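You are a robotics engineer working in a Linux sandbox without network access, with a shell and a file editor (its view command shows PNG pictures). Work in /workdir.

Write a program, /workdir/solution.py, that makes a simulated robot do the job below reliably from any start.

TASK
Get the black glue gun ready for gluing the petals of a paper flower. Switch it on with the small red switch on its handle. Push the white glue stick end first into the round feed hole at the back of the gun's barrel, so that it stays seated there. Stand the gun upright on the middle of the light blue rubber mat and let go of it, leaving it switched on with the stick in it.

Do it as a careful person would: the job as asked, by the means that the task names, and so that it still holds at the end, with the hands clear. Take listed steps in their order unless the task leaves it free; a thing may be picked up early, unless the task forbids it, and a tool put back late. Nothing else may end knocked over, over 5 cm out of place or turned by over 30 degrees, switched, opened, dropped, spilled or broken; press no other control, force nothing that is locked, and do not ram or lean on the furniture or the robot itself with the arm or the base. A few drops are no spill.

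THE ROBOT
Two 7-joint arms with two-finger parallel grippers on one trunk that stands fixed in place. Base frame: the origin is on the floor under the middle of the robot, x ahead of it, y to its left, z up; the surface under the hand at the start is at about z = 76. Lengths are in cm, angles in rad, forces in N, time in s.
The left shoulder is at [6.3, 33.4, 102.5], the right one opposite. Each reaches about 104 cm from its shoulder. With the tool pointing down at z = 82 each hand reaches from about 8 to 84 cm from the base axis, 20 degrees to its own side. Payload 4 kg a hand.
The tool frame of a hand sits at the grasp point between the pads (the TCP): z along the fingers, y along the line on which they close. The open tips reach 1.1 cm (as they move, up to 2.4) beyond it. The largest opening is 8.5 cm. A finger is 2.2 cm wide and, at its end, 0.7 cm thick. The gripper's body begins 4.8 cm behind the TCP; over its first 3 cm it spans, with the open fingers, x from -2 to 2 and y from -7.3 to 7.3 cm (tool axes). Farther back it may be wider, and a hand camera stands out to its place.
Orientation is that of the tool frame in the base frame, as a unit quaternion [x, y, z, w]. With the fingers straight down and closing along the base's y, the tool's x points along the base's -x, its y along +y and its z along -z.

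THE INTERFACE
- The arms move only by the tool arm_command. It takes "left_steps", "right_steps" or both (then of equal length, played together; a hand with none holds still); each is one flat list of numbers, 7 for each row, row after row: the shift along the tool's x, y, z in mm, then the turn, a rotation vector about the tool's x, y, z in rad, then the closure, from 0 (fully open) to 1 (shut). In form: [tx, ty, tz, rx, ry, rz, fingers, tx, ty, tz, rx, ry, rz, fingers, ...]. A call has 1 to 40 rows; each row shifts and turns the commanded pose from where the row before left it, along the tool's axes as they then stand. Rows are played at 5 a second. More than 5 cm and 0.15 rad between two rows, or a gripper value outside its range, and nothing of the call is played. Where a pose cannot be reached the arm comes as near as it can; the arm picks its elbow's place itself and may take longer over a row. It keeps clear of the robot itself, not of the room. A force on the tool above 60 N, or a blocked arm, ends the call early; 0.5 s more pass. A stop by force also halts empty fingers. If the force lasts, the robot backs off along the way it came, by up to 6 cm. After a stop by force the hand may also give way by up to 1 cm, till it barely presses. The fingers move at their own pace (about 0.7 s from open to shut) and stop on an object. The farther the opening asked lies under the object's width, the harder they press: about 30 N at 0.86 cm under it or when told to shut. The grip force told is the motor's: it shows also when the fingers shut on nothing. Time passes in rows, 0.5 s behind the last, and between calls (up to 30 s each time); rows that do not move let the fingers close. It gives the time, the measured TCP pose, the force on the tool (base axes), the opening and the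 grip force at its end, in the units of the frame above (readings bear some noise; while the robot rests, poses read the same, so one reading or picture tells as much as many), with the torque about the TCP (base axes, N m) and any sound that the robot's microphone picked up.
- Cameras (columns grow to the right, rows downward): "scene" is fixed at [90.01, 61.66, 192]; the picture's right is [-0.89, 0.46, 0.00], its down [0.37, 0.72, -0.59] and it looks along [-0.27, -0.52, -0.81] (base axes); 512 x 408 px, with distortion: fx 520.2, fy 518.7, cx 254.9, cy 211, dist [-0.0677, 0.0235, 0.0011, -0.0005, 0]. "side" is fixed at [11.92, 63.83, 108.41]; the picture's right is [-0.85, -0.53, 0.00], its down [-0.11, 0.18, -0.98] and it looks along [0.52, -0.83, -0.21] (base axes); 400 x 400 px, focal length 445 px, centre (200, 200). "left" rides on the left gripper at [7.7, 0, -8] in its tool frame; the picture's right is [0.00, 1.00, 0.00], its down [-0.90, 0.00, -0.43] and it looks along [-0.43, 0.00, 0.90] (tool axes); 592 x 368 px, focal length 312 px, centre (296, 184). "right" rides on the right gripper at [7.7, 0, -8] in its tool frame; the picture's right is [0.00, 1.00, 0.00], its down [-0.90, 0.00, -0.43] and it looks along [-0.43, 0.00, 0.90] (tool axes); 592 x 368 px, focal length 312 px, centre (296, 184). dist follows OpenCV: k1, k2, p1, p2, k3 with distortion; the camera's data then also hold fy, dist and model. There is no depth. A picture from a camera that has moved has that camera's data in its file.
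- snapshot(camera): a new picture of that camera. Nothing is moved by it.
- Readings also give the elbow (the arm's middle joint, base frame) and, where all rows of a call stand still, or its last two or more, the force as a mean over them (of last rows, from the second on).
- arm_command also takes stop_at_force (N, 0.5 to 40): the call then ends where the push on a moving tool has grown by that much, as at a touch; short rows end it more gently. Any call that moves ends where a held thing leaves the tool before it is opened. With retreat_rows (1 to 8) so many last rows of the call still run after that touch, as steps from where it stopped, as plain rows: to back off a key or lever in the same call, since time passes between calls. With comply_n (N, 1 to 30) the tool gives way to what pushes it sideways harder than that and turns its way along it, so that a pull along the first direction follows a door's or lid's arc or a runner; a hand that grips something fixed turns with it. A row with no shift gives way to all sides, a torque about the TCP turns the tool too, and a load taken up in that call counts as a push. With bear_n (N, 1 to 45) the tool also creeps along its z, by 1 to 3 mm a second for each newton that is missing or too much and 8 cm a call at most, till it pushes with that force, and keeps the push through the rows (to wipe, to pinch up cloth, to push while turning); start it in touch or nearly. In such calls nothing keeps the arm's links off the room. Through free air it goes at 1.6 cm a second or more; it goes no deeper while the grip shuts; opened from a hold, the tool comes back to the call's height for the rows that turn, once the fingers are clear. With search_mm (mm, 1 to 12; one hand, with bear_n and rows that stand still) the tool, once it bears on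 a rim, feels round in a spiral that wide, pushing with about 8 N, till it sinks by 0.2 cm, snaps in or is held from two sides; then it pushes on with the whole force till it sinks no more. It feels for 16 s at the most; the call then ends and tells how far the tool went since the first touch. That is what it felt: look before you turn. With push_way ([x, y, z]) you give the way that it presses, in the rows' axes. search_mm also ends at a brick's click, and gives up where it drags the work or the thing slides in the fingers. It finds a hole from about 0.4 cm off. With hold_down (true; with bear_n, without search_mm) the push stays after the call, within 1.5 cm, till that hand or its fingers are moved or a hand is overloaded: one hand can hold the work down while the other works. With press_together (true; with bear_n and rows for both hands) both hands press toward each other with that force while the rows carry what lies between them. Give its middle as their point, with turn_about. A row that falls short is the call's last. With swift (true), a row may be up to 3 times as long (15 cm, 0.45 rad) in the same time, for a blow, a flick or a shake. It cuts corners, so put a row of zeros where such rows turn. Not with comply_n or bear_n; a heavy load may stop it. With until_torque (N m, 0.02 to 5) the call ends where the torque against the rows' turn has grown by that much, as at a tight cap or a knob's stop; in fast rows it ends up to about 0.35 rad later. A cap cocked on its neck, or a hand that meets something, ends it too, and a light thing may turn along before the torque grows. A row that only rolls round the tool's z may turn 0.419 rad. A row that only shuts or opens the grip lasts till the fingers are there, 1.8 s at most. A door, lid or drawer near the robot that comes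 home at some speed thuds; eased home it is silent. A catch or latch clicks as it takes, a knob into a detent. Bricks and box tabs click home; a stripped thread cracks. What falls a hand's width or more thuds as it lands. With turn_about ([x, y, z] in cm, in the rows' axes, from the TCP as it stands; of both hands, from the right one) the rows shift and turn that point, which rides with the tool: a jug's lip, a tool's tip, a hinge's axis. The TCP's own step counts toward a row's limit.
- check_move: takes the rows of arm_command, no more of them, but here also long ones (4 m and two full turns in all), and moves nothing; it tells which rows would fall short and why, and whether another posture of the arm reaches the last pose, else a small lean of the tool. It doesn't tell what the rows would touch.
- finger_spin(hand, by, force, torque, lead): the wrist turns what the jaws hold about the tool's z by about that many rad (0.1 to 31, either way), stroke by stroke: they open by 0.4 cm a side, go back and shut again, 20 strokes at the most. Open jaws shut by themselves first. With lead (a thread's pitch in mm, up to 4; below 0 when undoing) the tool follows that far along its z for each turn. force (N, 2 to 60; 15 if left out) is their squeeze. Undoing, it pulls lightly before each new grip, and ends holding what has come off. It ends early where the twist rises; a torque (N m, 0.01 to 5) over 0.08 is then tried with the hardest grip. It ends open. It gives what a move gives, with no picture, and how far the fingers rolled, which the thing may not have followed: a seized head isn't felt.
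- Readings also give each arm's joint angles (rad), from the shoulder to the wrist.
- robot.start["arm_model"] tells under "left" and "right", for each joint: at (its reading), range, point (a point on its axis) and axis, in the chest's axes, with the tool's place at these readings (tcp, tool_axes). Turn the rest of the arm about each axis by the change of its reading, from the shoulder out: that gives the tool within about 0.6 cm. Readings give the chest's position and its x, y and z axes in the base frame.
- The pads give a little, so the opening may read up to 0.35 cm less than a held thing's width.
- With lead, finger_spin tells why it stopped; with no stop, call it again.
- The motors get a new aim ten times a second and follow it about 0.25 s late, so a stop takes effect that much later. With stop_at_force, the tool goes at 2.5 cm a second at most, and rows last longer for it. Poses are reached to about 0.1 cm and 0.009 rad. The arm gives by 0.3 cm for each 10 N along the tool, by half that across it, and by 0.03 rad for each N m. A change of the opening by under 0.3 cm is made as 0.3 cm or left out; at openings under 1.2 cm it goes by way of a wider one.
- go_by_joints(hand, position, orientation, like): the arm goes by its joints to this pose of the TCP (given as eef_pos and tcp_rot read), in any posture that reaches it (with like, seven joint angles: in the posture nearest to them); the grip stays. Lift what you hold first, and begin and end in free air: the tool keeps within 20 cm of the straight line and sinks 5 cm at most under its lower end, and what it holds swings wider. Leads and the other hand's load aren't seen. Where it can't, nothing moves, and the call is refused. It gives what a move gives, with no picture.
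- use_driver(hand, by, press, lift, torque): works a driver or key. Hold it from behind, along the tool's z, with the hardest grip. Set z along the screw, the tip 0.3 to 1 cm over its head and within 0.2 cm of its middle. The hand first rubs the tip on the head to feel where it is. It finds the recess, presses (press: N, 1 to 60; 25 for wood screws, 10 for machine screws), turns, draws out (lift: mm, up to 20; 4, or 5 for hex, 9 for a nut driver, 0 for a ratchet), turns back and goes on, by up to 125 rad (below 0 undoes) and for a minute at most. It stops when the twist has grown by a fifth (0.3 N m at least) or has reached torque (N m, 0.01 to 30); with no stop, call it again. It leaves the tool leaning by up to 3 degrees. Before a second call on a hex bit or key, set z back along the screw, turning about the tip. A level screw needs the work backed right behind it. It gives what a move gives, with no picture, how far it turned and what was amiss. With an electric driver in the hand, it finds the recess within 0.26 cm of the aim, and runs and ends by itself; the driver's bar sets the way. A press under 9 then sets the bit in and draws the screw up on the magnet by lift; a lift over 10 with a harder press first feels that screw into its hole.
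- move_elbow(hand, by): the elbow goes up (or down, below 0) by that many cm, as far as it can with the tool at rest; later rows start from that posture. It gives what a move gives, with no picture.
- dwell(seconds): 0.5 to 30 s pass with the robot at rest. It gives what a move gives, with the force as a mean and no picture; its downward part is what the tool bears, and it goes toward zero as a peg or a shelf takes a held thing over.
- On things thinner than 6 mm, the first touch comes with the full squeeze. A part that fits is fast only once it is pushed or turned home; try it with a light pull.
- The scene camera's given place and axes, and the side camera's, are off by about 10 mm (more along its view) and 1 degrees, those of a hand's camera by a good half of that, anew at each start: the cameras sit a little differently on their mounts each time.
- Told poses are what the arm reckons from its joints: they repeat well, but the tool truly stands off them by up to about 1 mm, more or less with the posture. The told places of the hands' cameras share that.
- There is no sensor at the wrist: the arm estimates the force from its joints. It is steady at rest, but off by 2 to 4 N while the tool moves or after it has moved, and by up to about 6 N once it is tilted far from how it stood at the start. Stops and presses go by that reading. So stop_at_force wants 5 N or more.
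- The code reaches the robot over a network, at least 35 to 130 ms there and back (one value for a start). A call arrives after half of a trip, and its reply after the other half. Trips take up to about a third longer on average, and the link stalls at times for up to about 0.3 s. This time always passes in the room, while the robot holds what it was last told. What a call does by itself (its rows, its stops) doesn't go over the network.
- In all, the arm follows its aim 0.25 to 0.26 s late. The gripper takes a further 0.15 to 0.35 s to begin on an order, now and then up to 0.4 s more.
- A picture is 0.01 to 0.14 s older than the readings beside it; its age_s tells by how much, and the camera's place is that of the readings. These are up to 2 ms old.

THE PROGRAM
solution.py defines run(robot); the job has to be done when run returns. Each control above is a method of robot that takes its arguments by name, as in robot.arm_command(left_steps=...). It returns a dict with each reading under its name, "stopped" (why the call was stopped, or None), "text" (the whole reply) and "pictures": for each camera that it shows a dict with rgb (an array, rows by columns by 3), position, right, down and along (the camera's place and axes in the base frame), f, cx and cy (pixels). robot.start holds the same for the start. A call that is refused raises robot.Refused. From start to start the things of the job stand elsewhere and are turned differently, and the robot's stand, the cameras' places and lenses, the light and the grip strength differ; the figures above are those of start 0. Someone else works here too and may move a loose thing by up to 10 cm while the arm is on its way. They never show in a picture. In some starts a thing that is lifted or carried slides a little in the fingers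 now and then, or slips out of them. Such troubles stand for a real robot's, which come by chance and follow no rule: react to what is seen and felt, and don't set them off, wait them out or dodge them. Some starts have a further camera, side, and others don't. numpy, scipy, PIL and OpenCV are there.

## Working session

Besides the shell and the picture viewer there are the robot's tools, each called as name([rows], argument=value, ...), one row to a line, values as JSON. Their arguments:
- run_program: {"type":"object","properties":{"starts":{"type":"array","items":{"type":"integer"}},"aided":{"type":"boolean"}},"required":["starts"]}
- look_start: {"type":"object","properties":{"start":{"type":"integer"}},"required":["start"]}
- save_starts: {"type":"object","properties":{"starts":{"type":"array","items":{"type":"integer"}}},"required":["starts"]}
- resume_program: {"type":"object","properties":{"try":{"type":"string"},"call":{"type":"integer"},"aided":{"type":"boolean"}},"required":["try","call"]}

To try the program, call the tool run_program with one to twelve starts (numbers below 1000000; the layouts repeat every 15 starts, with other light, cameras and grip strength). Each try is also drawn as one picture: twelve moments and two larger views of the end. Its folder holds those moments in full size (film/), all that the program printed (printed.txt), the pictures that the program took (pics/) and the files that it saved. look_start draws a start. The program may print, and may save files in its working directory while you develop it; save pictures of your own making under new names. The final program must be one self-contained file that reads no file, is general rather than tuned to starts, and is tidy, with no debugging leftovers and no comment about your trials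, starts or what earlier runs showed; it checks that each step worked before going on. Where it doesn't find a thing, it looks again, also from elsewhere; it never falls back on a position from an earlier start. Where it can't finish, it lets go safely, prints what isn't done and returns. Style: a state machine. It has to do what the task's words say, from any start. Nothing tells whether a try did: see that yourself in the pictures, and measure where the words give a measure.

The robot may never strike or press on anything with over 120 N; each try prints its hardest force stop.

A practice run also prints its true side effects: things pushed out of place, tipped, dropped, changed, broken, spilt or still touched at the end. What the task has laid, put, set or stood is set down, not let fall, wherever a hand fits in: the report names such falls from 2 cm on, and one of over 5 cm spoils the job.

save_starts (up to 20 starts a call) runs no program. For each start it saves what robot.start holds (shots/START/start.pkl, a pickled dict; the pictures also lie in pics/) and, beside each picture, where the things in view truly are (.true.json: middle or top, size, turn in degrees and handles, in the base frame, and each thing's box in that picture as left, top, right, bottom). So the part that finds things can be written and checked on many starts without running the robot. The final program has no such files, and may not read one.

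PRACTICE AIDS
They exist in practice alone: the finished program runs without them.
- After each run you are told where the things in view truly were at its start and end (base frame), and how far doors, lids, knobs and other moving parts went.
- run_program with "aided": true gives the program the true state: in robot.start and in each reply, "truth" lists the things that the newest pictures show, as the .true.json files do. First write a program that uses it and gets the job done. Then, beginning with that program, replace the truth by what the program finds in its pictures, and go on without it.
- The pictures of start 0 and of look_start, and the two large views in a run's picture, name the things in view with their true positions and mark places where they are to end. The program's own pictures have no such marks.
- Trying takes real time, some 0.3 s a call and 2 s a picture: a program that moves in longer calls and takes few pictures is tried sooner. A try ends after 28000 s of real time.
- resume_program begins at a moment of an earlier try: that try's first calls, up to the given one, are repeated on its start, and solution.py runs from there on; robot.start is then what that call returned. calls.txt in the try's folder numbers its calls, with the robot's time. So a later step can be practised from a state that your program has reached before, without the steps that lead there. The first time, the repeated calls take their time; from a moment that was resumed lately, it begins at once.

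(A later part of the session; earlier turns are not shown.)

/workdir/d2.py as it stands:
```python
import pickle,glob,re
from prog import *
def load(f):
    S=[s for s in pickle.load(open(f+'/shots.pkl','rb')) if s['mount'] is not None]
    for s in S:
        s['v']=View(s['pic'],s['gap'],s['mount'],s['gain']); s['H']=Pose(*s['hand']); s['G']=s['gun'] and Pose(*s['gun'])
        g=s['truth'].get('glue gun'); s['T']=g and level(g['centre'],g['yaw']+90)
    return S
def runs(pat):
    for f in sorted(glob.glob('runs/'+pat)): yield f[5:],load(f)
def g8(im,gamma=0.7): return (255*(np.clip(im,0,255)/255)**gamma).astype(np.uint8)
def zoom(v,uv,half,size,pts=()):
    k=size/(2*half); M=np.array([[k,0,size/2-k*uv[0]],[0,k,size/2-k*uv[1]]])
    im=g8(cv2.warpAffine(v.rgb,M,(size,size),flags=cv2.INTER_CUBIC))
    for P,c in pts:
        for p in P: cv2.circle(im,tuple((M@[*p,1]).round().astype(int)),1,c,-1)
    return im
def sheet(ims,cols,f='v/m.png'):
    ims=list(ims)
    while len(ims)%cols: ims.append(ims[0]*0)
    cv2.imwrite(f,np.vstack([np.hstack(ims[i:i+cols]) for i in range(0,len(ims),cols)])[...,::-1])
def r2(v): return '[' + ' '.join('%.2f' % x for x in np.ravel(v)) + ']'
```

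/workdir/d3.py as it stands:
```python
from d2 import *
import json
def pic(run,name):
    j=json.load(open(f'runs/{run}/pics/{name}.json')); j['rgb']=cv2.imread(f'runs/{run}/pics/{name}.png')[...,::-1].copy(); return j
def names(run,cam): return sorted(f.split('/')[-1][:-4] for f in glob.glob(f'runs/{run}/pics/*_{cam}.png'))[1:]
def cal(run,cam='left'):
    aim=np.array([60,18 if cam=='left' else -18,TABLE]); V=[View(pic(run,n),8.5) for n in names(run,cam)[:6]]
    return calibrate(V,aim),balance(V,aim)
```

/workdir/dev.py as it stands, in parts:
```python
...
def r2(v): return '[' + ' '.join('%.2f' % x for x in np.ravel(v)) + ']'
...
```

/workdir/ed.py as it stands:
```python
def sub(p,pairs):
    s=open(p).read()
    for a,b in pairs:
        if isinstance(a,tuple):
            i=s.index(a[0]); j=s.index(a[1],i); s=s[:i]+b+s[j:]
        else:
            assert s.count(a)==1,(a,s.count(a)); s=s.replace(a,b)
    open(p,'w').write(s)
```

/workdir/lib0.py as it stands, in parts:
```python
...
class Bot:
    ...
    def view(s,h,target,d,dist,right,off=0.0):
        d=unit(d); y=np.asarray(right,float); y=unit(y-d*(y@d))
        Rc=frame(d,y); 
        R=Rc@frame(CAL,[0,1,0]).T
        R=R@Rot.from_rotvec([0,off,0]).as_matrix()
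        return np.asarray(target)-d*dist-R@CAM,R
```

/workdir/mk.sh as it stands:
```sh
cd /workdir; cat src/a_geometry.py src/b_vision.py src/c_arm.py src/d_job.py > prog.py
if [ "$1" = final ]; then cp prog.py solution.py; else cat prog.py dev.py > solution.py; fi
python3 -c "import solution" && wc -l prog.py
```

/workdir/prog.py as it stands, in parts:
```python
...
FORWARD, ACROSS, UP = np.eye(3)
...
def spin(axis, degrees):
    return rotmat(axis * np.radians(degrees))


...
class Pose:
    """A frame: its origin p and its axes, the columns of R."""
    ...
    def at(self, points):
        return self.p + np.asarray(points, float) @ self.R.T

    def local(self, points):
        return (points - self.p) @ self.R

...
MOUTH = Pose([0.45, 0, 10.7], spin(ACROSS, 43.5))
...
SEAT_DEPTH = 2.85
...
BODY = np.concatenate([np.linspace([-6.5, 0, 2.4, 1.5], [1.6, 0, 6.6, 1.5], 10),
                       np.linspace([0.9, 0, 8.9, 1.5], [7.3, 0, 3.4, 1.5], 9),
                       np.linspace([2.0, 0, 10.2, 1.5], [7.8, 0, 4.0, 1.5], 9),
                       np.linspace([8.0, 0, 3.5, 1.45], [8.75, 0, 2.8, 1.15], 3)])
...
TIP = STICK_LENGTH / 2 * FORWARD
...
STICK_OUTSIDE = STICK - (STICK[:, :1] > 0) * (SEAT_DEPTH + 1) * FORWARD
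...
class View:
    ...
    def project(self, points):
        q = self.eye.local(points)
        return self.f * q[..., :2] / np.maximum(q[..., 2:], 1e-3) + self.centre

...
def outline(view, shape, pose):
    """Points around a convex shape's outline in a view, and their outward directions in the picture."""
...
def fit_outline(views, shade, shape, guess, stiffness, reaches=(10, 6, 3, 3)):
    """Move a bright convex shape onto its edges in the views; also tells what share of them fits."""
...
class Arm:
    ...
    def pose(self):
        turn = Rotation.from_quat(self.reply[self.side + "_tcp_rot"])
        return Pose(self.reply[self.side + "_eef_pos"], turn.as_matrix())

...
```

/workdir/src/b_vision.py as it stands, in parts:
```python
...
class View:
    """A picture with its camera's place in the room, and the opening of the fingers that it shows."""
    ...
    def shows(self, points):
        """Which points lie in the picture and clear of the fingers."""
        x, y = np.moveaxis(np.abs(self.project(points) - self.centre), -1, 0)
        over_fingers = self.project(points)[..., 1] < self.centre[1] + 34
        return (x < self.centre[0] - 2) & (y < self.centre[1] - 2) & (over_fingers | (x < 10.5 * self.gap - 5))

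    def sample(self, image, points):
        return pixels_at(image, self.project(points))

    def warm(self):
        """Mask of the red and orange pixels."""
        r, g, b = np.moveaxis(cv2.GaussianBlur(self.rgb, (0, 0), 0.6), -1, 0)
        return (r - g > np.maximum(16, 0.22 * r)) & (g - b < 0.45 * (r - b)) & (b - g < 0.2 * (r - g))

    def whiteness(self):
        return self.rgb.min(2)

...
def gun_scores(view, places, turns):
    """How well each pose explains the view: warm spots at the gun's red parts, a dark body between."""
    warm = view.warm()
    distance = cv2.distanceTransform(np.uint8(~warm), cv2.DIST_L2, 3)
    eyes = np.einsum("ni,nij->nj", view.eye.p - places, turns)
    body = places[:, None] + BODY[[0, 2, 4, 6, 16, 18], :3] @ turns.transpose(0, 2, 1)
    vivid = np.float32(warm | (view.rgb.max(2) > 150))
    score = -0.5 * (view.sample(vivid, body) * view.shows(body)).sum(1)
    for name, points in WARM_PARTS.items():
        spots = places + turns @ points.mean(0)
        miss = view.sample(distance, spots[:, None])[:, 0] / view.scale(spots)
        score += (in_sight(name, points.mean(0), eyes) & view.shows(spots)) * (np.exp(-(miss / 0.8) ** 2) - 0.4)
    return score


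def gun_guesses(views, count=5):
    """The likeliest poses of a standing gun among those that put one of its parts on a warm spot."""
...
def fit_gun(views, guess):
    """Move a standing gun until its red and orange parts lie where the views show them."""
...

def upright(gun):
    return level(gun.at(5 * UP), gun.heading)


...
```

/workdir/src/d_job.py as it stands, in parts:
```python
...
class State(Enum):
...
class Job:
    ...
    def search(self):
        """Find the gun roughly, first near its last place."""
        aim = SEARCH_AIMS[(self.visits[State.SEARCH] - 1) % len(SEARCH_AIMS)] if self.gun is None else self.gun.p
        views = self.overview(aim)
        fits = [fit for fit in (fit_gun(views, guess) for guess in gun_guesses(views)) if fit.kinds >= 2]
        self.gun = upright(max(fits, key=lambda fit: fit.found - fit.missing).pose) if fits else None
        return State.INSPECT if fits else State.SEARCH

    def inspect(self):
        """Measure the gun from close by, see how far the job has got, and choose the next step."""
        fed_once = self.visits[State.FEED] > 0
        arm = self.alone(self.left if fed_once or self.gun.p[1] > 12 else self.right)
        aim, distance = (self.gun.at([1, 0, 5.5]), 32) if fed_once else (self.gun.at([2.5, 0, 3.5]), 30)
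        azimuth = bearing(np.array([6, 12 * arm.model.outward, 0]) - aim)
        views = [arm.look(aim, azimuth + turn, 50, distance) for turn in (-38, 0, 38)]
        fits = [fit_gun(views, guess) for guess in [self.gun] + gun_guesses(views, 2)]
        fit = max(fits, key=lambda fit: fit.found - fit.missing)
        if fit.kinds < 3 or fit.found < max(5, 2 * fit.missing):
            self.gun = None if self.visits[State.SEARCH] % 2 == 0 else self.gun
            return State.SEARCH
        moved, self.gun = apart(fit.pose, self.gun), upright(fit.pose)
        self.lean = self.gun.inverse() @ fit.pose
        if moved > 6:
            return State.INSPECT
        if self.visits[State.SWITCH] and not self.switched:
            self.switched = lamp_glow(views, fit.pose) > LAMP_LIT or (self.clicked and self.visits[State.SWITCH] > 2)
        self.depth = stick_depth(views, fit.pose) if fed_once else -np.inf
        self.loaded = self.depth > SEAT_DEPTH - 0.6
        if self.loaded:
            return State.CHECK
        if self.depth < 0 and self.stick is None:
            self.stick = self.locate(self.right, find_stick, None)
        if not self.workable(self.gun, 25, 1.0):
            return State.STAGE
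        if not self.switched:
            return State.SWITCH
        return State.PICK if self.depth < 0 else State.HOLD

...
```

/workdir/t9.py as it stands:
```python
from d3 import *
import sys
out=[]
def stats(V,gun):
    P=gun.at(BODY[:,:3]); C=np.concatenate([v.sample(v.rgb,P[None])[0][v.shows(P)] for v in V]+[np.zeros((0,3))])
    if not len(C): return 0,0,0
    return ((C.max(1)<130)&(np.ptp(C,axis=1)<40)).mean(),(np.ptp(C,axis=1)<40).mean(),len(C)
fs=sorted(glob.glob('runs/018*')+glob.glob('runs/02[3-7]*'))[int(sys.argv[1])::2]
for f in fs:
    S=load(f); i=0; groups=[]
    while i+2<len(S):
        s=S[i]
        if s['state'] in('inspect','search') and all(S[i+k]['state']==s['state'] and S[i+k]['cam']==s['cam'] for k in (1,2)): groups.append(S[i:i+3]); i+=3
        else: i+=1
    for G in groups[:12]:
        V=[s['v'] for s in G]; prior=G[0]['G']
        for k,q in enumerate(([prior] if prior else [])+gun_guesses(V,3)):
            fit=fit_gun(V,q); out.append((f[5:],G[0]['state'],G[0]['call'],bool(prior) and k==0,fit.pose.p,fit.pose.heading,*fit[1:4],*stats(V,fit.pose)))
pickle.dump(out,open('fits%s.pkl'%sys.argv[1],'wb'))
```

```bash
cd /workdir && (OMP_NUM_THREADS=1 OPENBLAS_NUM_THREADS=1 timeout 570 python3 t9.py 0); cat > t10.py <<'E'
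import pickle,glob,numpy as np
from collections import defaultdict
O=sum((pickle.load(open(f,'rb')) for f in glob.glob('fits?.pkl')),[])
G=defaultdict(list)
for o in O: G[o[:3]].append(o)
for st in('search','inspect'):
    T=[];F=[]
    for k,L in G.items():
        if k[1]!=st: continue
        good=[o for o in L if o[10]>0.6]
        best=max(good or L,key=lambda o:o[6]-o[7]); T.append(best)
        F+=[o for o in L if np.linalg.norm(o[4]-best[4])>4 and o[8]>=2 and o[6]-o[7]>=2]
    print(st,len(T),'dark pct',np.percentile([o[9] for o in T],[0,1,5,50]).round(2),'grey pct',np.percentile([o[10] for o in T],[0,1,5,50]).round(2))
    for o in sorted(T,key=lambda o:o[9])[:6]: print('  T',o[:3],o[4].round(),round(o[5]),o[6:9],np.round(o[9:],2))
    print(' false',len(F))
    for o in sorted(F,key=lambda o:-o[9])[:8]: print('  F',o[:3],o[4].round(),round(o[5]),o[6:9],np.round(o[9:],2))
    for o in sorted(F,key=lambda o:o[7]-o[6])[:6]: print('  F+',o[:3],o[4].round(),round(o[5]),o[6:9],np.round(o[9:],2))
E
python3 t10.py
```

```text
search 43 dark pct [0.69 0.71 0.75 0.89] grey pct [0.71 0.72 0.76 0.9 ]
  T ('018_start105', 'search', 34) [ 81. -16.  76.] 27 (10, 1, 5) [ 0.69  0.71 93.  ]
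  T ('024_start60', 'search', 30) [ 81. -16.  76.] 27 (11, 0, 5) [ 0.73  0.74 93.  ]
  T ('027_start62', 'search', 34) [ 77. -10.  76.] 11 (7, 1, 4) [ 0.75  0.75 93.  ]
  T ('018_start102', 'search', 30) [ 80. -19.  76.] 13 (10, 0, 5) [ 0.76  0.8  93.  ]
  T ('026_start62', 'search', 34) [ 78. -10.  76.] 11 (9, 0, 4) [ 0.82  0.82 93.  ]
  T ('018_start109', 'search', 34) [ 64. -13.  76.] 12 (7, 0, 3) [ 0.84  0.84 80.  ]
 false 3
  F ('025_start65', 'search', 30) [ 96. -52.  76.] 120 (3, 0, 2) [ 0.88  0.91 34.  ]
  F ('018_start106', 'search', 34) [102. -21.  76.] -35 (6, 3, 4) [ 0.32  0.32 85.  ]
  F ('018_start110', 'search', 32) [74.  8. 76.] -77 (7, 4, 4) [ 0.2  0.2 93. ]
  F+ ('025_start65', 'search', 30) [ 96. -52.  76.] 120 (3, 0, 2) [ 0.88  0.91 34.  ]
  F+ ('018_start106', 'search', 34) [102. -21.  76.] -35 (6, 3, 4) [ 0.32  0.32 85.  ]
  F+ ('018_start110', 'search', 32) [74.  8. 76.] -77 (7, 4, 4) [ 0.2  0.2 93. ]
inspect 315 dark pct [0.78 0.82 0.86 0.9 ] grey pct [0.78 0.83 0.87 0.9 ]
  T ('026_start62', 'inspect', 80) [65. -5. 76.] 51 (10, 1, 5) [ 0.78  0.78 93.  ]
  T ('027_start62', 'inspect', 63) [66. -5. 76.] 50 (10, 1, 5) [ 0.78  0.78 93.  ]
  T ('024_start64', 'inspect', 65) [ 58. -14.  76.] 38 (11, 0, 5) [ 0.82  0.83 93.  ]
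  T ('025_start64', 'inspect', 65) [ 58. -14.  76.] 39 (11, 0, 5) [ 0.82  0.83 93.  ]
  T ('018_start105', 'inspect', 44) [ 81. -16.  76.] 27 (9, 0, 5) [ 0.83  0.83 93.  ]
  T ('018_start109', 'inspect', 44) [ 64. -13.  76.] 9 (8, 1, 4) [ 0.83  0.84 93.  ]
 false 85
  F ('023_start51', 'inspect', 38) [ 93. -10.  76.] -171 (4, 2, 2) [ 0.98  0.98 93.  ]
  F ('018_start109', 'inspect', 73) [53. -6. 76.] -104 (8, 2, 3) [ 0.97  0.97 93.  ]
  F ('024_start64', 'inspect', 98) [ 51. -11.  76.] -103 (7, 3, 3) [ 0.97  0.97 93.  ]
  F ('023_start56', 'inspect', 109) [54.  6. 76.] -94 (6, 4, 3) [ 0.97  0.97 93.  ]
  F ('025_start64', 'inspect', 98) [ 52. -11.  76.] -104 (6, 4, 3) [ 0.97  0.97 93.  ]
  F ('018_start109', 'inspect', 277) [60. 23. 76.] -89 (6, 4, 3) [ 0.96  0.96 93.  ]
  F ('023_start51', 'inspect', 126) [54.  5. 77.] -92 (7, 3, 3) [ 0.96  0.96 93.  ]
  F ('018_start100', 'inspect', 73) [54.  6. 76.] -96 (5, 3, 3) [ 0.96  0.96 93.  ]
  F+ ('024_start65', 'inspect', 203) [73.  7. 76.] -125 (7, 0, 3) [ 0.23  0.23 93.  ]
  F+ ('026_start62', 'inspect', 112) [59.  4. 76.] -115 (7, 0, 3) [ 0.88  0.88 93.  ]
  F+ ('018_start109', 'inspect', 73) [52. -6. 76.] -97 (8, 2, 3) [ 0.92  0.95 93.  ]
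  F+ ('018_start109', 'inspect', 73) [53. -6. 76.] -104 (8, 2, 3) [ 0.97  0.97 93.  ]
  F+ ('018_start100', 'inspect', 119) [95.  7. 76.] 148 (7, 1, 3) [ 0.29  0.31 62.  ]
  F+ ('018_start110', 'inspect', 71) [62. -4. 76.] -97 (8, 2, 3) [ 0.9   0.94 93.  ]
```

```bash
cd /workdir && cat > t10.py <<'E'
import pickle,glob,numpy as np
from collections import defaultdict,Counter
O=sum((pickle.load(open(f,'rb')) for f in glob.glob('fits?.pkl')),[])
G=defaultdict(list)
for o in O:
    if o[9]>0.55: G[o[:3]].append(o)
for st in('search','inspect'):
  for w in (0,1,2,3):
    sc=lambda o:o[6]-o[7]+w*o[8]
    M=[];K=Counter()
    for k,L in G.items():
        if k[1]!=st: continue
        best=max(L,key=lambda o:o[6]-o[7]+2*o[8]); K[best[8]]+=1
        F=[o for o in L if np.linalg.norm(o[4]-best[4])>2 or abs((o[5]-best[5]+180)%360-180)>15]
        if F: f=max(F,key=sc); M.append((sc(best)-sc(f),k,best[6:9],round(best[5]),f[6:9],round(f[5]),f[4].round()))
    M.sort(key=lambda m:m[0]); print(st,w,K,[m[0] for m in M[:12]])
    if w==2:
        for m in M[:6]: print('   ',m)
E
python3 t10.py
```

```text
search 0 Counter({4: 23, 5: 16, 3: 3, 2: 1}) [3, 3, 4, 4, 4, 5, 5, 6, 6, 6, 7, 7]
search 1 Counter({4: 23, 5: 16, 3: 3, 2: 1}) [3, 5, 5, 5, 7, 7, 8, 8, 9, 9, 10, 10]
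search 2 Counter({4: 23, 5: 16, 3: 3, 2: 1}) [3, 5, 6, 7, 10, 10, 10, 11, 11, 11, 13, 13]
    (3, ('018_start111', 'search', 30), (4, 0, 2), -175, (4, 3, 2), 95, array([100., -26.,  76.]))
    (5, ('018_start106', 'search', 34), (6, 2, 3), -12, (5, 6, 3), -55, array([100., -20.,  76.]))
    (6, ('018_start104', 'search', 46), (7, 0, 4), -175, (5, 2, 3), -163, array([ 79., -16.,  76.]))
    (7, ('023_start51', 'search', 28), (7, 0, 4), 166, (4, 0, 2), -175, array([ 93., -11.,  76.]))
    (10, ('018_start107', 'search', 30), (7, 1, 4), 10, (4, 4, 2), -131, array([117., -19.,  76.]))
    (10, ('025_start65', 'search', 30), (8, 1, 5), -41, (3, 0, 2), 120, array([ 96., -52.,  76.]))
search 3 Counter({4: 23, 5: 16, 3: 3, 2: 1}) [3, 5, 7, 9, 12, 13, 13, 13, 13, 14, 16, 16]
inspect 0 Counter({5: 230, 4: 77, 3: 8}) [0, 2, 3, 3, 3, 4, 4, 4, 4, 5, 5, 5]
inspect 1 Counter({5: 230, 4: 77, 3: 8}) [1, 2, 3, 5, 5, 5, 5, 5, 5, 5, 6, 6]
inspect 2 Counter({5: 230, 4: 77, 3: 8}) [2, 2, 3, 5, 5, 6, 6, 6, 6, 7, 7, 7]
    (2, ('023_start56', 'inspect', 62), (6, 1, 3), 11, (5, 2, 3), -7, array([87., -2., 76.]))
    (2, ('026_start62', 'inspect', 112), (9, 2, 4), 75, (7, 0, 3), -115, array([59.,  4., 76.]))
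    (3, ('018_start104', 'inspect', 40), (4, 1, 3), -178, (3, 3, 3), -6, array([ 74., -18.,  76.]))
    (5, ('018_start103', 'inspect', 76), (5, 0, 3), -160, (3, 3, 3), 6, array([ 69., -11.,  76.]))
    (5, ('018_start103', 'inspect', 173), (6, 1, 3), 159, (3, 3, 3), -7, array([66., 22., 76.]))
    (6, ('023_start47', 'inspect', 215), (9, 1, 4), 149, (6, 2, 3), 166, array([73., 18., 76.]))
inspect 3 Counter({5: 230, 4: 77, 3: 8}) [2, 3, 3, 5, 5, 7, 7, 7, 7, 7, 8, 8]
```

```bash
cd /workdir && python3 - <<'E'
from ed import sub
sub('src/b_vision.py',[
('''    def whiteness(self):''','''    def dark(self):
        """Mask of the black and dark grey pixels."""
        return np.float32((self.rgb.max(2) < 130) & (np.ptp(self.rgb, axis=2) < 40))

    def whiteness(self):'''),
('''    warm = view.warm()
    distance = cv2.distanceTransform(np.uint8(~warm), cv2.DIST_L2, 3)
''','''    distance = cv2.distanceTransform(np.uint8(~view.warm()), cv2.DIST_L2, 3)
'''),
('''    vivid = np.float32(warm | (view.rgb.max(2) > 150))
    score = -0.5 * (view.sample(vivid, body) * view.shows(body)).sum(1)
''','''    score = -0.5 * ((1 - view.sample(view.dark(), body)) * view.shows(body)).sum(1)
'''),
('''def upright(gun):''','''def best_gun(views, guesses):
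    """The best fit whose body lies on black, which rules out red and pink flowers; None if there is none."""
    def black(gun):
        body = gun.at(BODY[None, :, :3])
        shades = np.concatenate([view.sample(view.dark(), body)[view.shows(body)] for view in views])
        return shades.sum() > 0.55 * len(shades)

    fits = [fit_gun(views, guess) for guess in guesses]
    fits = [fit for fit in fits if fit.kinds >= 2 and black(fit.pose)]
    return max(fits, key=lambda fit: fit.found - fit.missing + 2 * fit.kinds, default=None)


def upright(gun):'''),
])
sub('src/d_job.py',[
('''        fits = [fit for fit in (fit_gun(views, guess) for guess in gun_guesses(views)) if fit.kinds >= 2]
        self.gun = upright(max(fits, key=lambda fit: fit.found - fit.missing).pose) if fits else None
        return State.INSPECT if fits else State.SEARCH
''','''        fit = best_gun(views, gun_guesses(views))
        self.gun = None if fit is None else upright(fit.pose)
        return State.SEARCH if fit is None else State.INSPECT
'''),
('''        fits = [fit_gun(views, guess) for guess in [self.gun] + gun_guesses(views, 2)]
        fit = max(fits, key=lambda fit: fit.found - fit.missing)
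        if fit.kinds < 3 or fit.found < max(5, 2 * fit.missing):
''','''        fit = best_gun(views, [self.gun] + gun_guesses(views, 3))
        if fit is None or fit.kinds < 3 or fit.found < max(5, 2 * fit.missing):
'''),
])
E
sh mk.sh; cat > t11.py <<'E'
# replay search/inspect of final-build runs from their saved pictures (no prior), to check best_gun
from d3 import *
import sys
for f in sorted(glob.glob('runs/02[89]*'))[int(sys.argv[1])::2]:
    run=f[5:]; C={c:cal(run,c) for c in('left','right')}
    N=sorted(n for c in C for n in names(run,c)[6:])[:48]
    i=0; line=[]
    while i+2<len(N):
        g=N[i:i+3]; cam=g[0].split('_')[1]; P=[pic(run,n) for n in g]
        if all(n.endswith(cam) for n in g) and all(p['position'][2]>96 for p in P) and int(g[2][:3])-int(g[0][:3])<12:
            V=[View(p,8.5,*C[cam]) for p in P]; fit=best_gun(V,gun_guesses(V,3))
            line.append('%s:%s'%(g[0][:3],fit and '%.0f,%.0f,%.0f(%d/%d/%d)'%(*fit.pose.p[:2],fit.pose.heading,*fit[1:]))); i+=3
        else: i+=1
    print(run[9:],*line,flush=True)
E
(export OMP_NUM_THREADS=1 OPENBLAS_NUM_THREADS=1; timeout 560 python3 t11.py 0 > o0.txt & timeout 560 python3 t11.py 1 > o1.txt; wait); sort o0.txt o1.txt
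```

```text
1243 prog.py
200 037:75,-23,-41(8/1/5) 046:75,-23,-42(9/1/5) 080:66,-12,91(14/0/5) 088:66,-12,91(10/0/5) 127:66,-12,89(6/0/2) 153:66,-12,89(12/2/4) 180:50,15,87(14/0/5)
201 037:93,-14,166(7/0/4) 049:93,-14,166(8/0/4) 086:54,0,92(13/0/5) 094:54,-0,92(8/2/5) 130:54,0,92(6/0/2) 153:54,0,94(14/0/5) 182:71,9,138(10/0/4)
202 037:83,-7,74(15/0/5) 049:83,-7,73(14/0/5) 079:54,-0,91(13/0/5) 087:54,-0,91(9/1/5) 126:54,-0,90(6/0/2) 152:54,-0,91(12/2/4) 181:71,21,120(13/1/5)
203 042:74,-12,-177(4/0/3) 054:74,-12,-178(8/0/4) 089:48,4,91(12/0/5) 097:48,4,92(10/0/5) 135:48,4,92(6/0/2) 159:48,4,94(14/0/5) 188:56,18,74(9/3/4)
204 037:76,-1,-80(11/0/4) 049:76,-1,-80(11/0/4) 088:54,-0,88(13/0/5) 096:54,-0,87(10/1/5) 131:54,0,85(6/0/2) 155:54,0,86(14/0/5) 184:72,18,93(13/0/5) 204:73,18,100(14/0/5)
205 037:82,-23,14(11/0/5) 049:82,-23,14(8/1/5) 087:54,0,90(13/0/5) 100:54,0,90(8/2/4) 137:54,0,89(6/0/2) 164:54,1,89(12/1/4) 189:72,12,83(13/0/5)
206 042:91,-2,2(8/0/5) 054:90,-2,2(7/0/4) 085:54,0,90(13/0/5) 093:54,0,90(9/1/5) 132:54,1,90(5/1/2) 158:54,0,90(13/1/5) 187:73,23,117(14/0/5)
207 042:80,-19,13(10/0/5) 054:80,-19,14(7/1/4) 086:54,0,89(13/0/5) 094:54,0,89(9/1/5) 132:54,0,88(6/0/2) 145:54,0,87(6/0/2) 171:54,0,89(12/1/4) 198:68,20,107(12/2/5)
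208 039:75,-11,-159(6/0/4) 051:75,-11,-159(7/0/4) 084:54,0,91(13/0/5) 092:54,0,91(9/1/5) 128:54,1,90(5/1/2) 152:54,0,91(12/2/4) 182:72,22,157(9/1/4)
209 037:79,-19,-175(7/0/4) 049:79,-19,-175(7/0/4) 084:54,-0,92(13/0/5) 092:54,-0,93(9/1/5) 128:54,-0,92(6/0/2) 152:54,-0,93(12/2/4) 183:68,23,127(10/1/4)
210 042:81,-16,27(11/0/5) 054:81,-16,27(8/1/5) 089:52,-2,90(13/0/5) 098:52,-2,89(9/1/5) 135:52,-2,88(4/1/2) 149:None 162:52,-2,90(3/2/2) 188:53,-2,89(13/1/5) 215:56,20,112(14/0/5)
211 037:90,-16,-13(7/1/4) 049:90,-16,-14(7/1/5) 083:54,-0,90(13/0/5) 091:54,-0,90(10/1/5) 129:54,-0,90(6/0/2) 155:54,-0,90(12/1/4) 183:67,19,102(14/0/5)
212 042:78,-10,11(7/1/4) 054:78,-10,11(9/1/4) 082:54,0,90(13/0/5) 090:54,0,90(9/1/5) 129:54,0,88(6/0/2) 157:54,0,89(12/2/4) 182:72,15,151(9/1/4)
213 042:86,-8,-9(7/1/5) 054:86,-8,-9(7/1/5) 086:54,-0,91(13/0/5) 094:54,-0,89(9/1/5) 132:55,0,88(6/0/2) 158:54,0,88(12/2/4) 183:71,17,154(9/1/4)
214 042:64,-13,10(8/0/4) 054:64,-13,9(10/1/5) 081:50,-16,90(14/0/5) 089:50,-16,88(9/1/5) 128:50,-16,87(6/0/2) 154:50,-16,87(11/1/4) 184:61,17,94(11/3/4)
215 042:75,-23,-42(8/0/5) 054:75,-23,-42(9/1/5) 088:62,-6,89(14/0/5) 096:62,-6,88(11/0/5) 133:62,-6,90(3/2/2) 147:None 160:62,-6,90(4/1/2) 188:62,-6,87(13/1/5) 215:49,15,87(12/1/5)
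216 037:92,-14,166(7/0/4) 049:92,-14,166(8/0/4) 076:93,-14,167(8/0/4) 109:54,-0,93(13/0/5) 117:54,-0,94(10/0/5) 152:54,-0,93(5/1/2) 175:54,-0,95(14/0/5) 204:71,9,139(10/0/5)
218 038:73,-12,-179(7/0/4) 050:73,-12,-179(8/0/4) 084:51,-1,103(14/0/5) 105:46,2,91(13/0/5) 114:46,2,91(10/1/5) 151:46,2,90(6/0/2) 174:46,2,91(12/2/4) 203:56,18,74(10/2/5)
219 042:76,-0,-80(11/0/4) 054:76,-0,-80(11/0/4) 093:54,0,88(13/0/5) 101:54,0,87(9/1/5) 137:54,0,82(6/0/2) 161:54,0,85(14/0/5) 192:72,18,96(14/0/5)
223 039:75,-11,-159(6/0/4) 049:75,-11,-158(7/0/4) 087:54,-0,93(13/0/5) 095:54,-0,93(10/1/5) 131:54,-0,92(5/1/2) 144:54,-0,92(5/1/2) 168:54,-0,93(12/1/4) 197:72,23,157(9/1/4) 204:None 214:72,22,157(6/1/4) 225:72,22,158(7/0/4) 235:72,23,157(8/0/4) 244:72,22,158(2/0/2)
225 037:81,-16,27(11/0/5) 049:81,-16,27(10/1/5) 078:76,-15,39(11/0/5) 108:52,-2,90(13/0/5) 116:52,-2,90(9/1/5) 153:52,-2,89(6/0/2) 179:52,-2,90(14/0/5) 206:56,20,114(14/0/5)
229 037:64,-13,10(7/0/4) 049:64,-13,9(9/1/5) 076:50,-16,89(14/0/5) 084:50,-16,86(9/1/5) 123:50,-16,85(5/1/2) 149:50,-16,86(12/0/5) 180:61,17,95(13/0/5)
234 042:76,-1,-80(11/0/4) 054:76,-1,-80(11/0/4) 085:70,-0,-39(9/1/4) 116:54,-0,87(13/0/5) 124:54,-0,84(9/1/5) 159:55,-0,83(6/0/2) 182:55,-0,83(14/0/5) 213:73,18,99(14/0/5)
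237 037:80,-19,13(10/0/5) 049:80,-19,14(7/1/4) 079:54,0,89(13/0/5) 087:54,0,89(9/1/5) 126:54,0,87(6/0/2) 152:54,0,89(14/0/5) 180:67,21,108(13/1/5)
```

```bash
cd /workdir && cat > t12.py <<'E'
# collect post-feed inspections (views + gun fit) from final and dev runs
from d3 import *
import sys
out=[]
fs=(sorted(glob.glob('runs/02[89]*'))+sorted(glob.glob('runs/018*')+glob.glob('runs/02[2-7]*')))[int(sys.argv[1])::2]
for f in fs:
    run=f[5:]
    if run[:3] in('028','029'):
        C=cal(run); N=[n for n in names(run,'left')[6:] if int(n[:3])>140][:12]; i=0
        while i+2<len(N):
            g=N[i:i+3]; P=[pic(run,n) for n in g]
            if all(96<p['position'][2]<112 for p in P) and int(g[2][:3])-int(g[0][:3])<9 and all(p['along'][2]>-0.93 for p in P):
                V=[View(p,8.5,*C) for p in P]; fit=best_gun(V,gun_guesses(V,3))
                if fit and fit.kinds>=3: out.append((run,g[0],[(p,8.5,*C) for p in P],fit.pose,None))
                i+=3
            else: i+=1
    else:
        S=load(f); fed=False; i=0
        while i+2<len(S):
            s=S[i]; fed|=s['state']=='feed'
            if fed and all(S[i+k]['state']=='inspect' and S[i+k]['cam']=='left' for k in range(3)):
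                G=S[i:i+3]; V=[x['v'] for x in G]; fit=best_gun(V,[s['G']]); t=G[-1]['truth'].get('hot glue stick')
                if fit and fit.kinds>=3: out.append((run,s['call'],[(x['pic'],x['gap'],x['mount'],x['gain']) for x in G],fit.pose,t and t['centre']))
                i+=3
            else: i+=1
pickle.dump(out,open('seat%s.pkl'%sys.argv[1],'wb')); print(len(out))
E
(export OMP_NUM_THREADS=1 OPENBLAS_NUM_THREADS=1; timeout 560 python3 t12.py 0 & timeout 560 python3 t12.py 1; wait)
cat > t13.py <<'E'
from d3 import *
O=sum((pickle.load(open(f,'rb')) for f in ('seat0.pkl','seat1.pkl')),[])
R=[]
for run,call,A,gun,t in O:
    V=[View(*a) for a in A]
    guesses = [gun @ MOUTH @ Pose(0.5 * depth * FORWARD, spin(ACROSS, -20 / depth)) @ Pose(0.5 * depth * FORWARD - TIP) for depth in (SEAT_DEPTH, 2.0, 1.2)]
    fits=[fit_outline(V, View.whiteness, STICK_OUTSIDE, g, [0.2, 1, 1, 100, 3, 3]) for g in guesses]
    s,sh=max(fits,key=lambda f:f[1]); R.append((sh,run,call,(gun@MOUTH).local(s.at(TIP)),V,gun,s,guesses[0],t))
R.sort(key=lambda r:r[0]); print(len(R),np.percentile([r[0] for r in R],[5,10,25,50,90]).round(2))
for r in R[:14]: print('%.2f'%r[0],r[1],r[2],r2(r[3]),r[8])
print('depth',np.percentile([r[3][0] for r in R if r[0]>.45],[0,2,10,50,90,100]).round(2))
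ims=[]
for r in [r for r in R if r[0]>.35][:6]:
    for v in r[4]: ims.append(zoom(v,v.project(r[6].p),70,270,[(outline(v,STICK_OUTSIDE,r[7])[1],(255,0,0)),(outline(v,STICK_OUTSIDE,r[6])[1],(0,255,0))]))
sheet(ims,6)
E
```

```text
80
85
```

```bash
cd /workdir && time python3 t13.py
```

```text
165 [0.21 0.43 0.76 0.79 0.84]
0.10 024_start55 161 [1.51 0.35 1.25] [49.1, -13.4, 76.5]
0.12 024_start64 270 [4.82 1.09 1.69] [55.6, 9.9, 88.0]
0.15 024_start48 175 [3.91 0.10 -1.05] [49.1, -7.7, 76.5]
0.17 025_start66 141 [3.87 0.43 0.08] [54.9, -15.1, 76.5]
0.18 024_start65 249 [2.06 2.41 1.80] [69.4, -28.3, 76.5]
0.18 026_start74 200 [2.32 -3.49 -1.62] [75.2, -3.0, 76.5]
0.19 026_start74 251 [2.91 -1.46 1.58] [75.4, -3.0, 76.5]
0.19 026_start74 302 [0.99 -3.58 -2.08] [75.4, -3.0, 76.5]
0.21 026_start74 404 [1.14 -3.06 -1.73] [75.5, -3.1, 76.5]
0.21 026_start74 455 [1.08 -3.68 -1.55] [75.6, -3.0, 76.5]
0.21 024_start65 301 [1.00 2.54 3.50] [69.4, -28.2, 76.5]
0.21 026_start74 149 [1.93 -1.12 1.84] [75.1, -3.0, 76.5]
0.21 026_start74 506 [1.24 -2.52 -0.76] [75.8, -3.1, 76.5]
0.22 026_start74 353 [2.15 -0.98 1.73] [75.5, -3.1, 76.5]
depth [2.39 2.48 2.54 2.6  2.69 2.79]
real	1m53.164s
user	1m50.225s
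sys	0m2.968s
```

View /workdir/v/m.png

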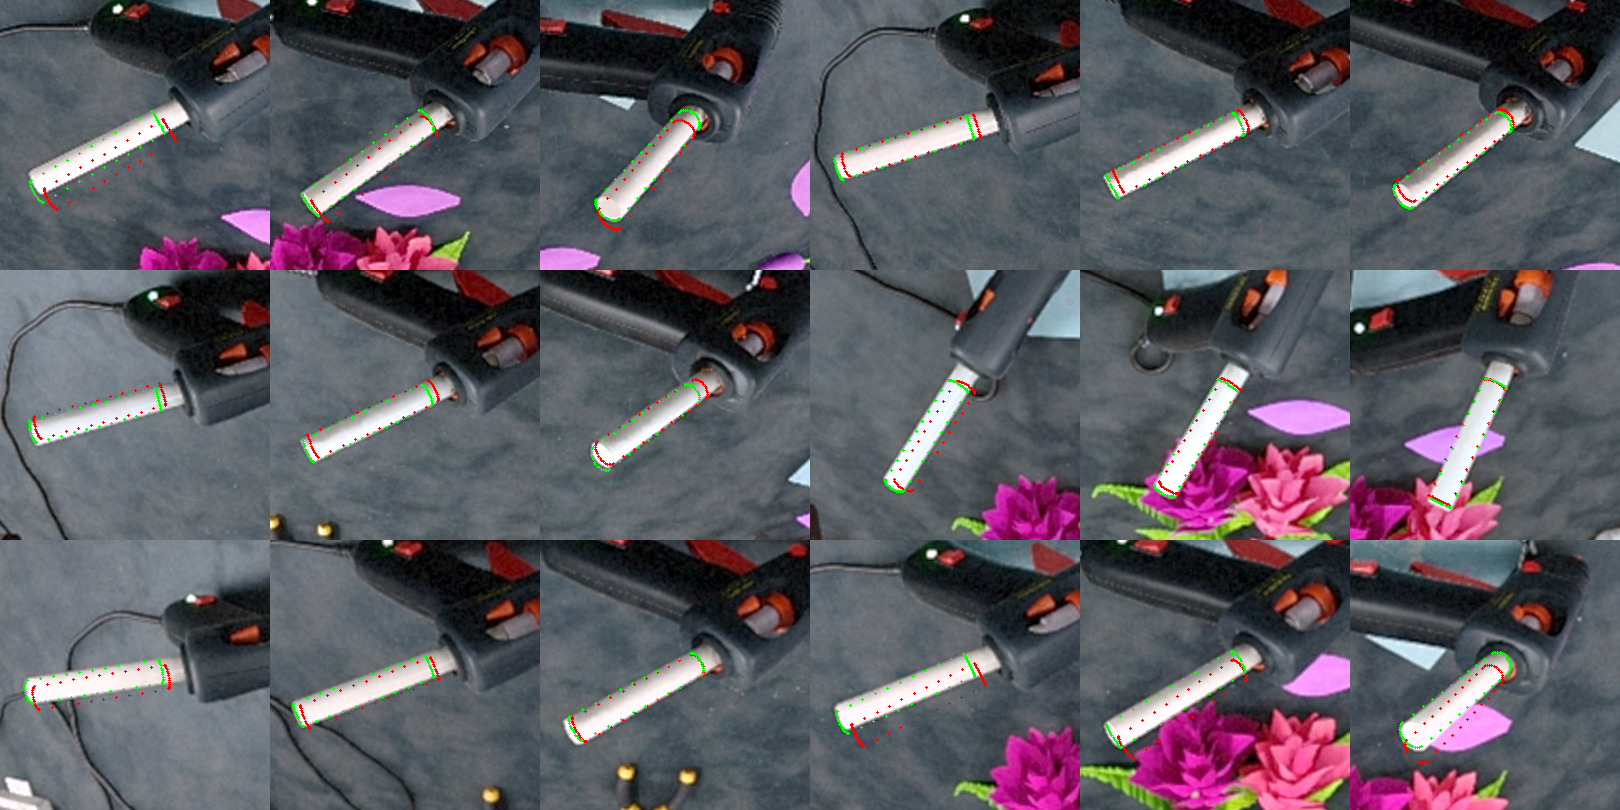

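```bash
cd /workdir && sed -i 's/for r in R\[:14\]/for r in R[14:30]/' t13.py && sed -i 's/^R.sort/pickle.dump([r[:4] for r in R],open("seatres.pkl","wb"))\nR.sort/' t13.py && python3 t13.py; grep -n -A22 "inspect call 26[0-9]" runs/024_start64/log.txt | grep -E "==|fit|stick_depth" | cut -c1-170
```

```text
165 [0.21 0.43 0.76 0.79 0.84]
0.22 024_start65 280 [1.04 2.79 3.62] [69.3, -28.2, 76.5]
0.23 024_start65 321 [3.70 -1.56 -0.82] [70.0, -23.0, 76.5]
0.28 024_start65 393 [3.79 -0.14 -1.55] [58.6, -17.3, 76.5]
0.67 018_start106 141 [2.54 0.90 0.60] None
0.69 018_start106 121 [2.51 0.11 0.23] None
0.69 023_start56 219 [2.60 -0.42 -0.21] [53.8, -0.8, 88.0]
0.71 023_start51 231 [2.72 0.35 0.50] [72.0, 7.8, 88.2]
0.71 028_start214 154_left [2.59 0.39 0.42] None
0.71 028_start214 184_left [2.48 1.05 0.77] None
0.72 027_start65 228 [2.57 0.90 0.63] [50.2, 13.4, 88.1]
0.72 018_start108 189 [2.79 0.00 0.26] None
0.72 022_start103 172 [2.72 0.10 0.13] [73.4, 22.6, 88.1]
0.73 028_start204 155_left [2.61 0.13 0.33] None
0.73 018_start100 137 [2.61 0.38 0.57] None
0.73 023_start56 247 [2.70 0.43 0.45] [75.6, 30.9, 87.9]
0.73 027_start65 202 [2.53 0.96 0.65] [60.0, -3.3, 88.0]
depth [2.39 2.48 2.54 2.6  2.69 2.79]
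423:== inspect call 268 t 508
432-  . fit_gun [49.07 4.10 76.15] 50 found 4 missing 7 kinds 3 [-5.14 8.26 0.14] [-0.73 -1.49 -56.14]
433-  . fit_gun [55.42 11.47 76.13] 106 found 12 missing 1 kinds 4 [0.32 -0.02 0.13] [0.32 0.52 0.31]
434-  . fit_gun [55.06 17.17 76.39] -83 found 6 missing 4 kinds 3 [6.13 -1.18 0.38] [4.61 1.10 170.60]
436-== inspect call 276 t 530
445-  . fit_gun [55.52 11.50 76.01] 106 found 12 missing 2 kinds 4 [0.33 -0.15 0.01] [0.52 0.63 0.18]
```

```bash
cd /workdir
sh mk.sh final; awk 'length>120{print FILENAME": "FNR": "length}' solution.py; cp solution.py final_b.py
```

```text
1243 prog.py
```

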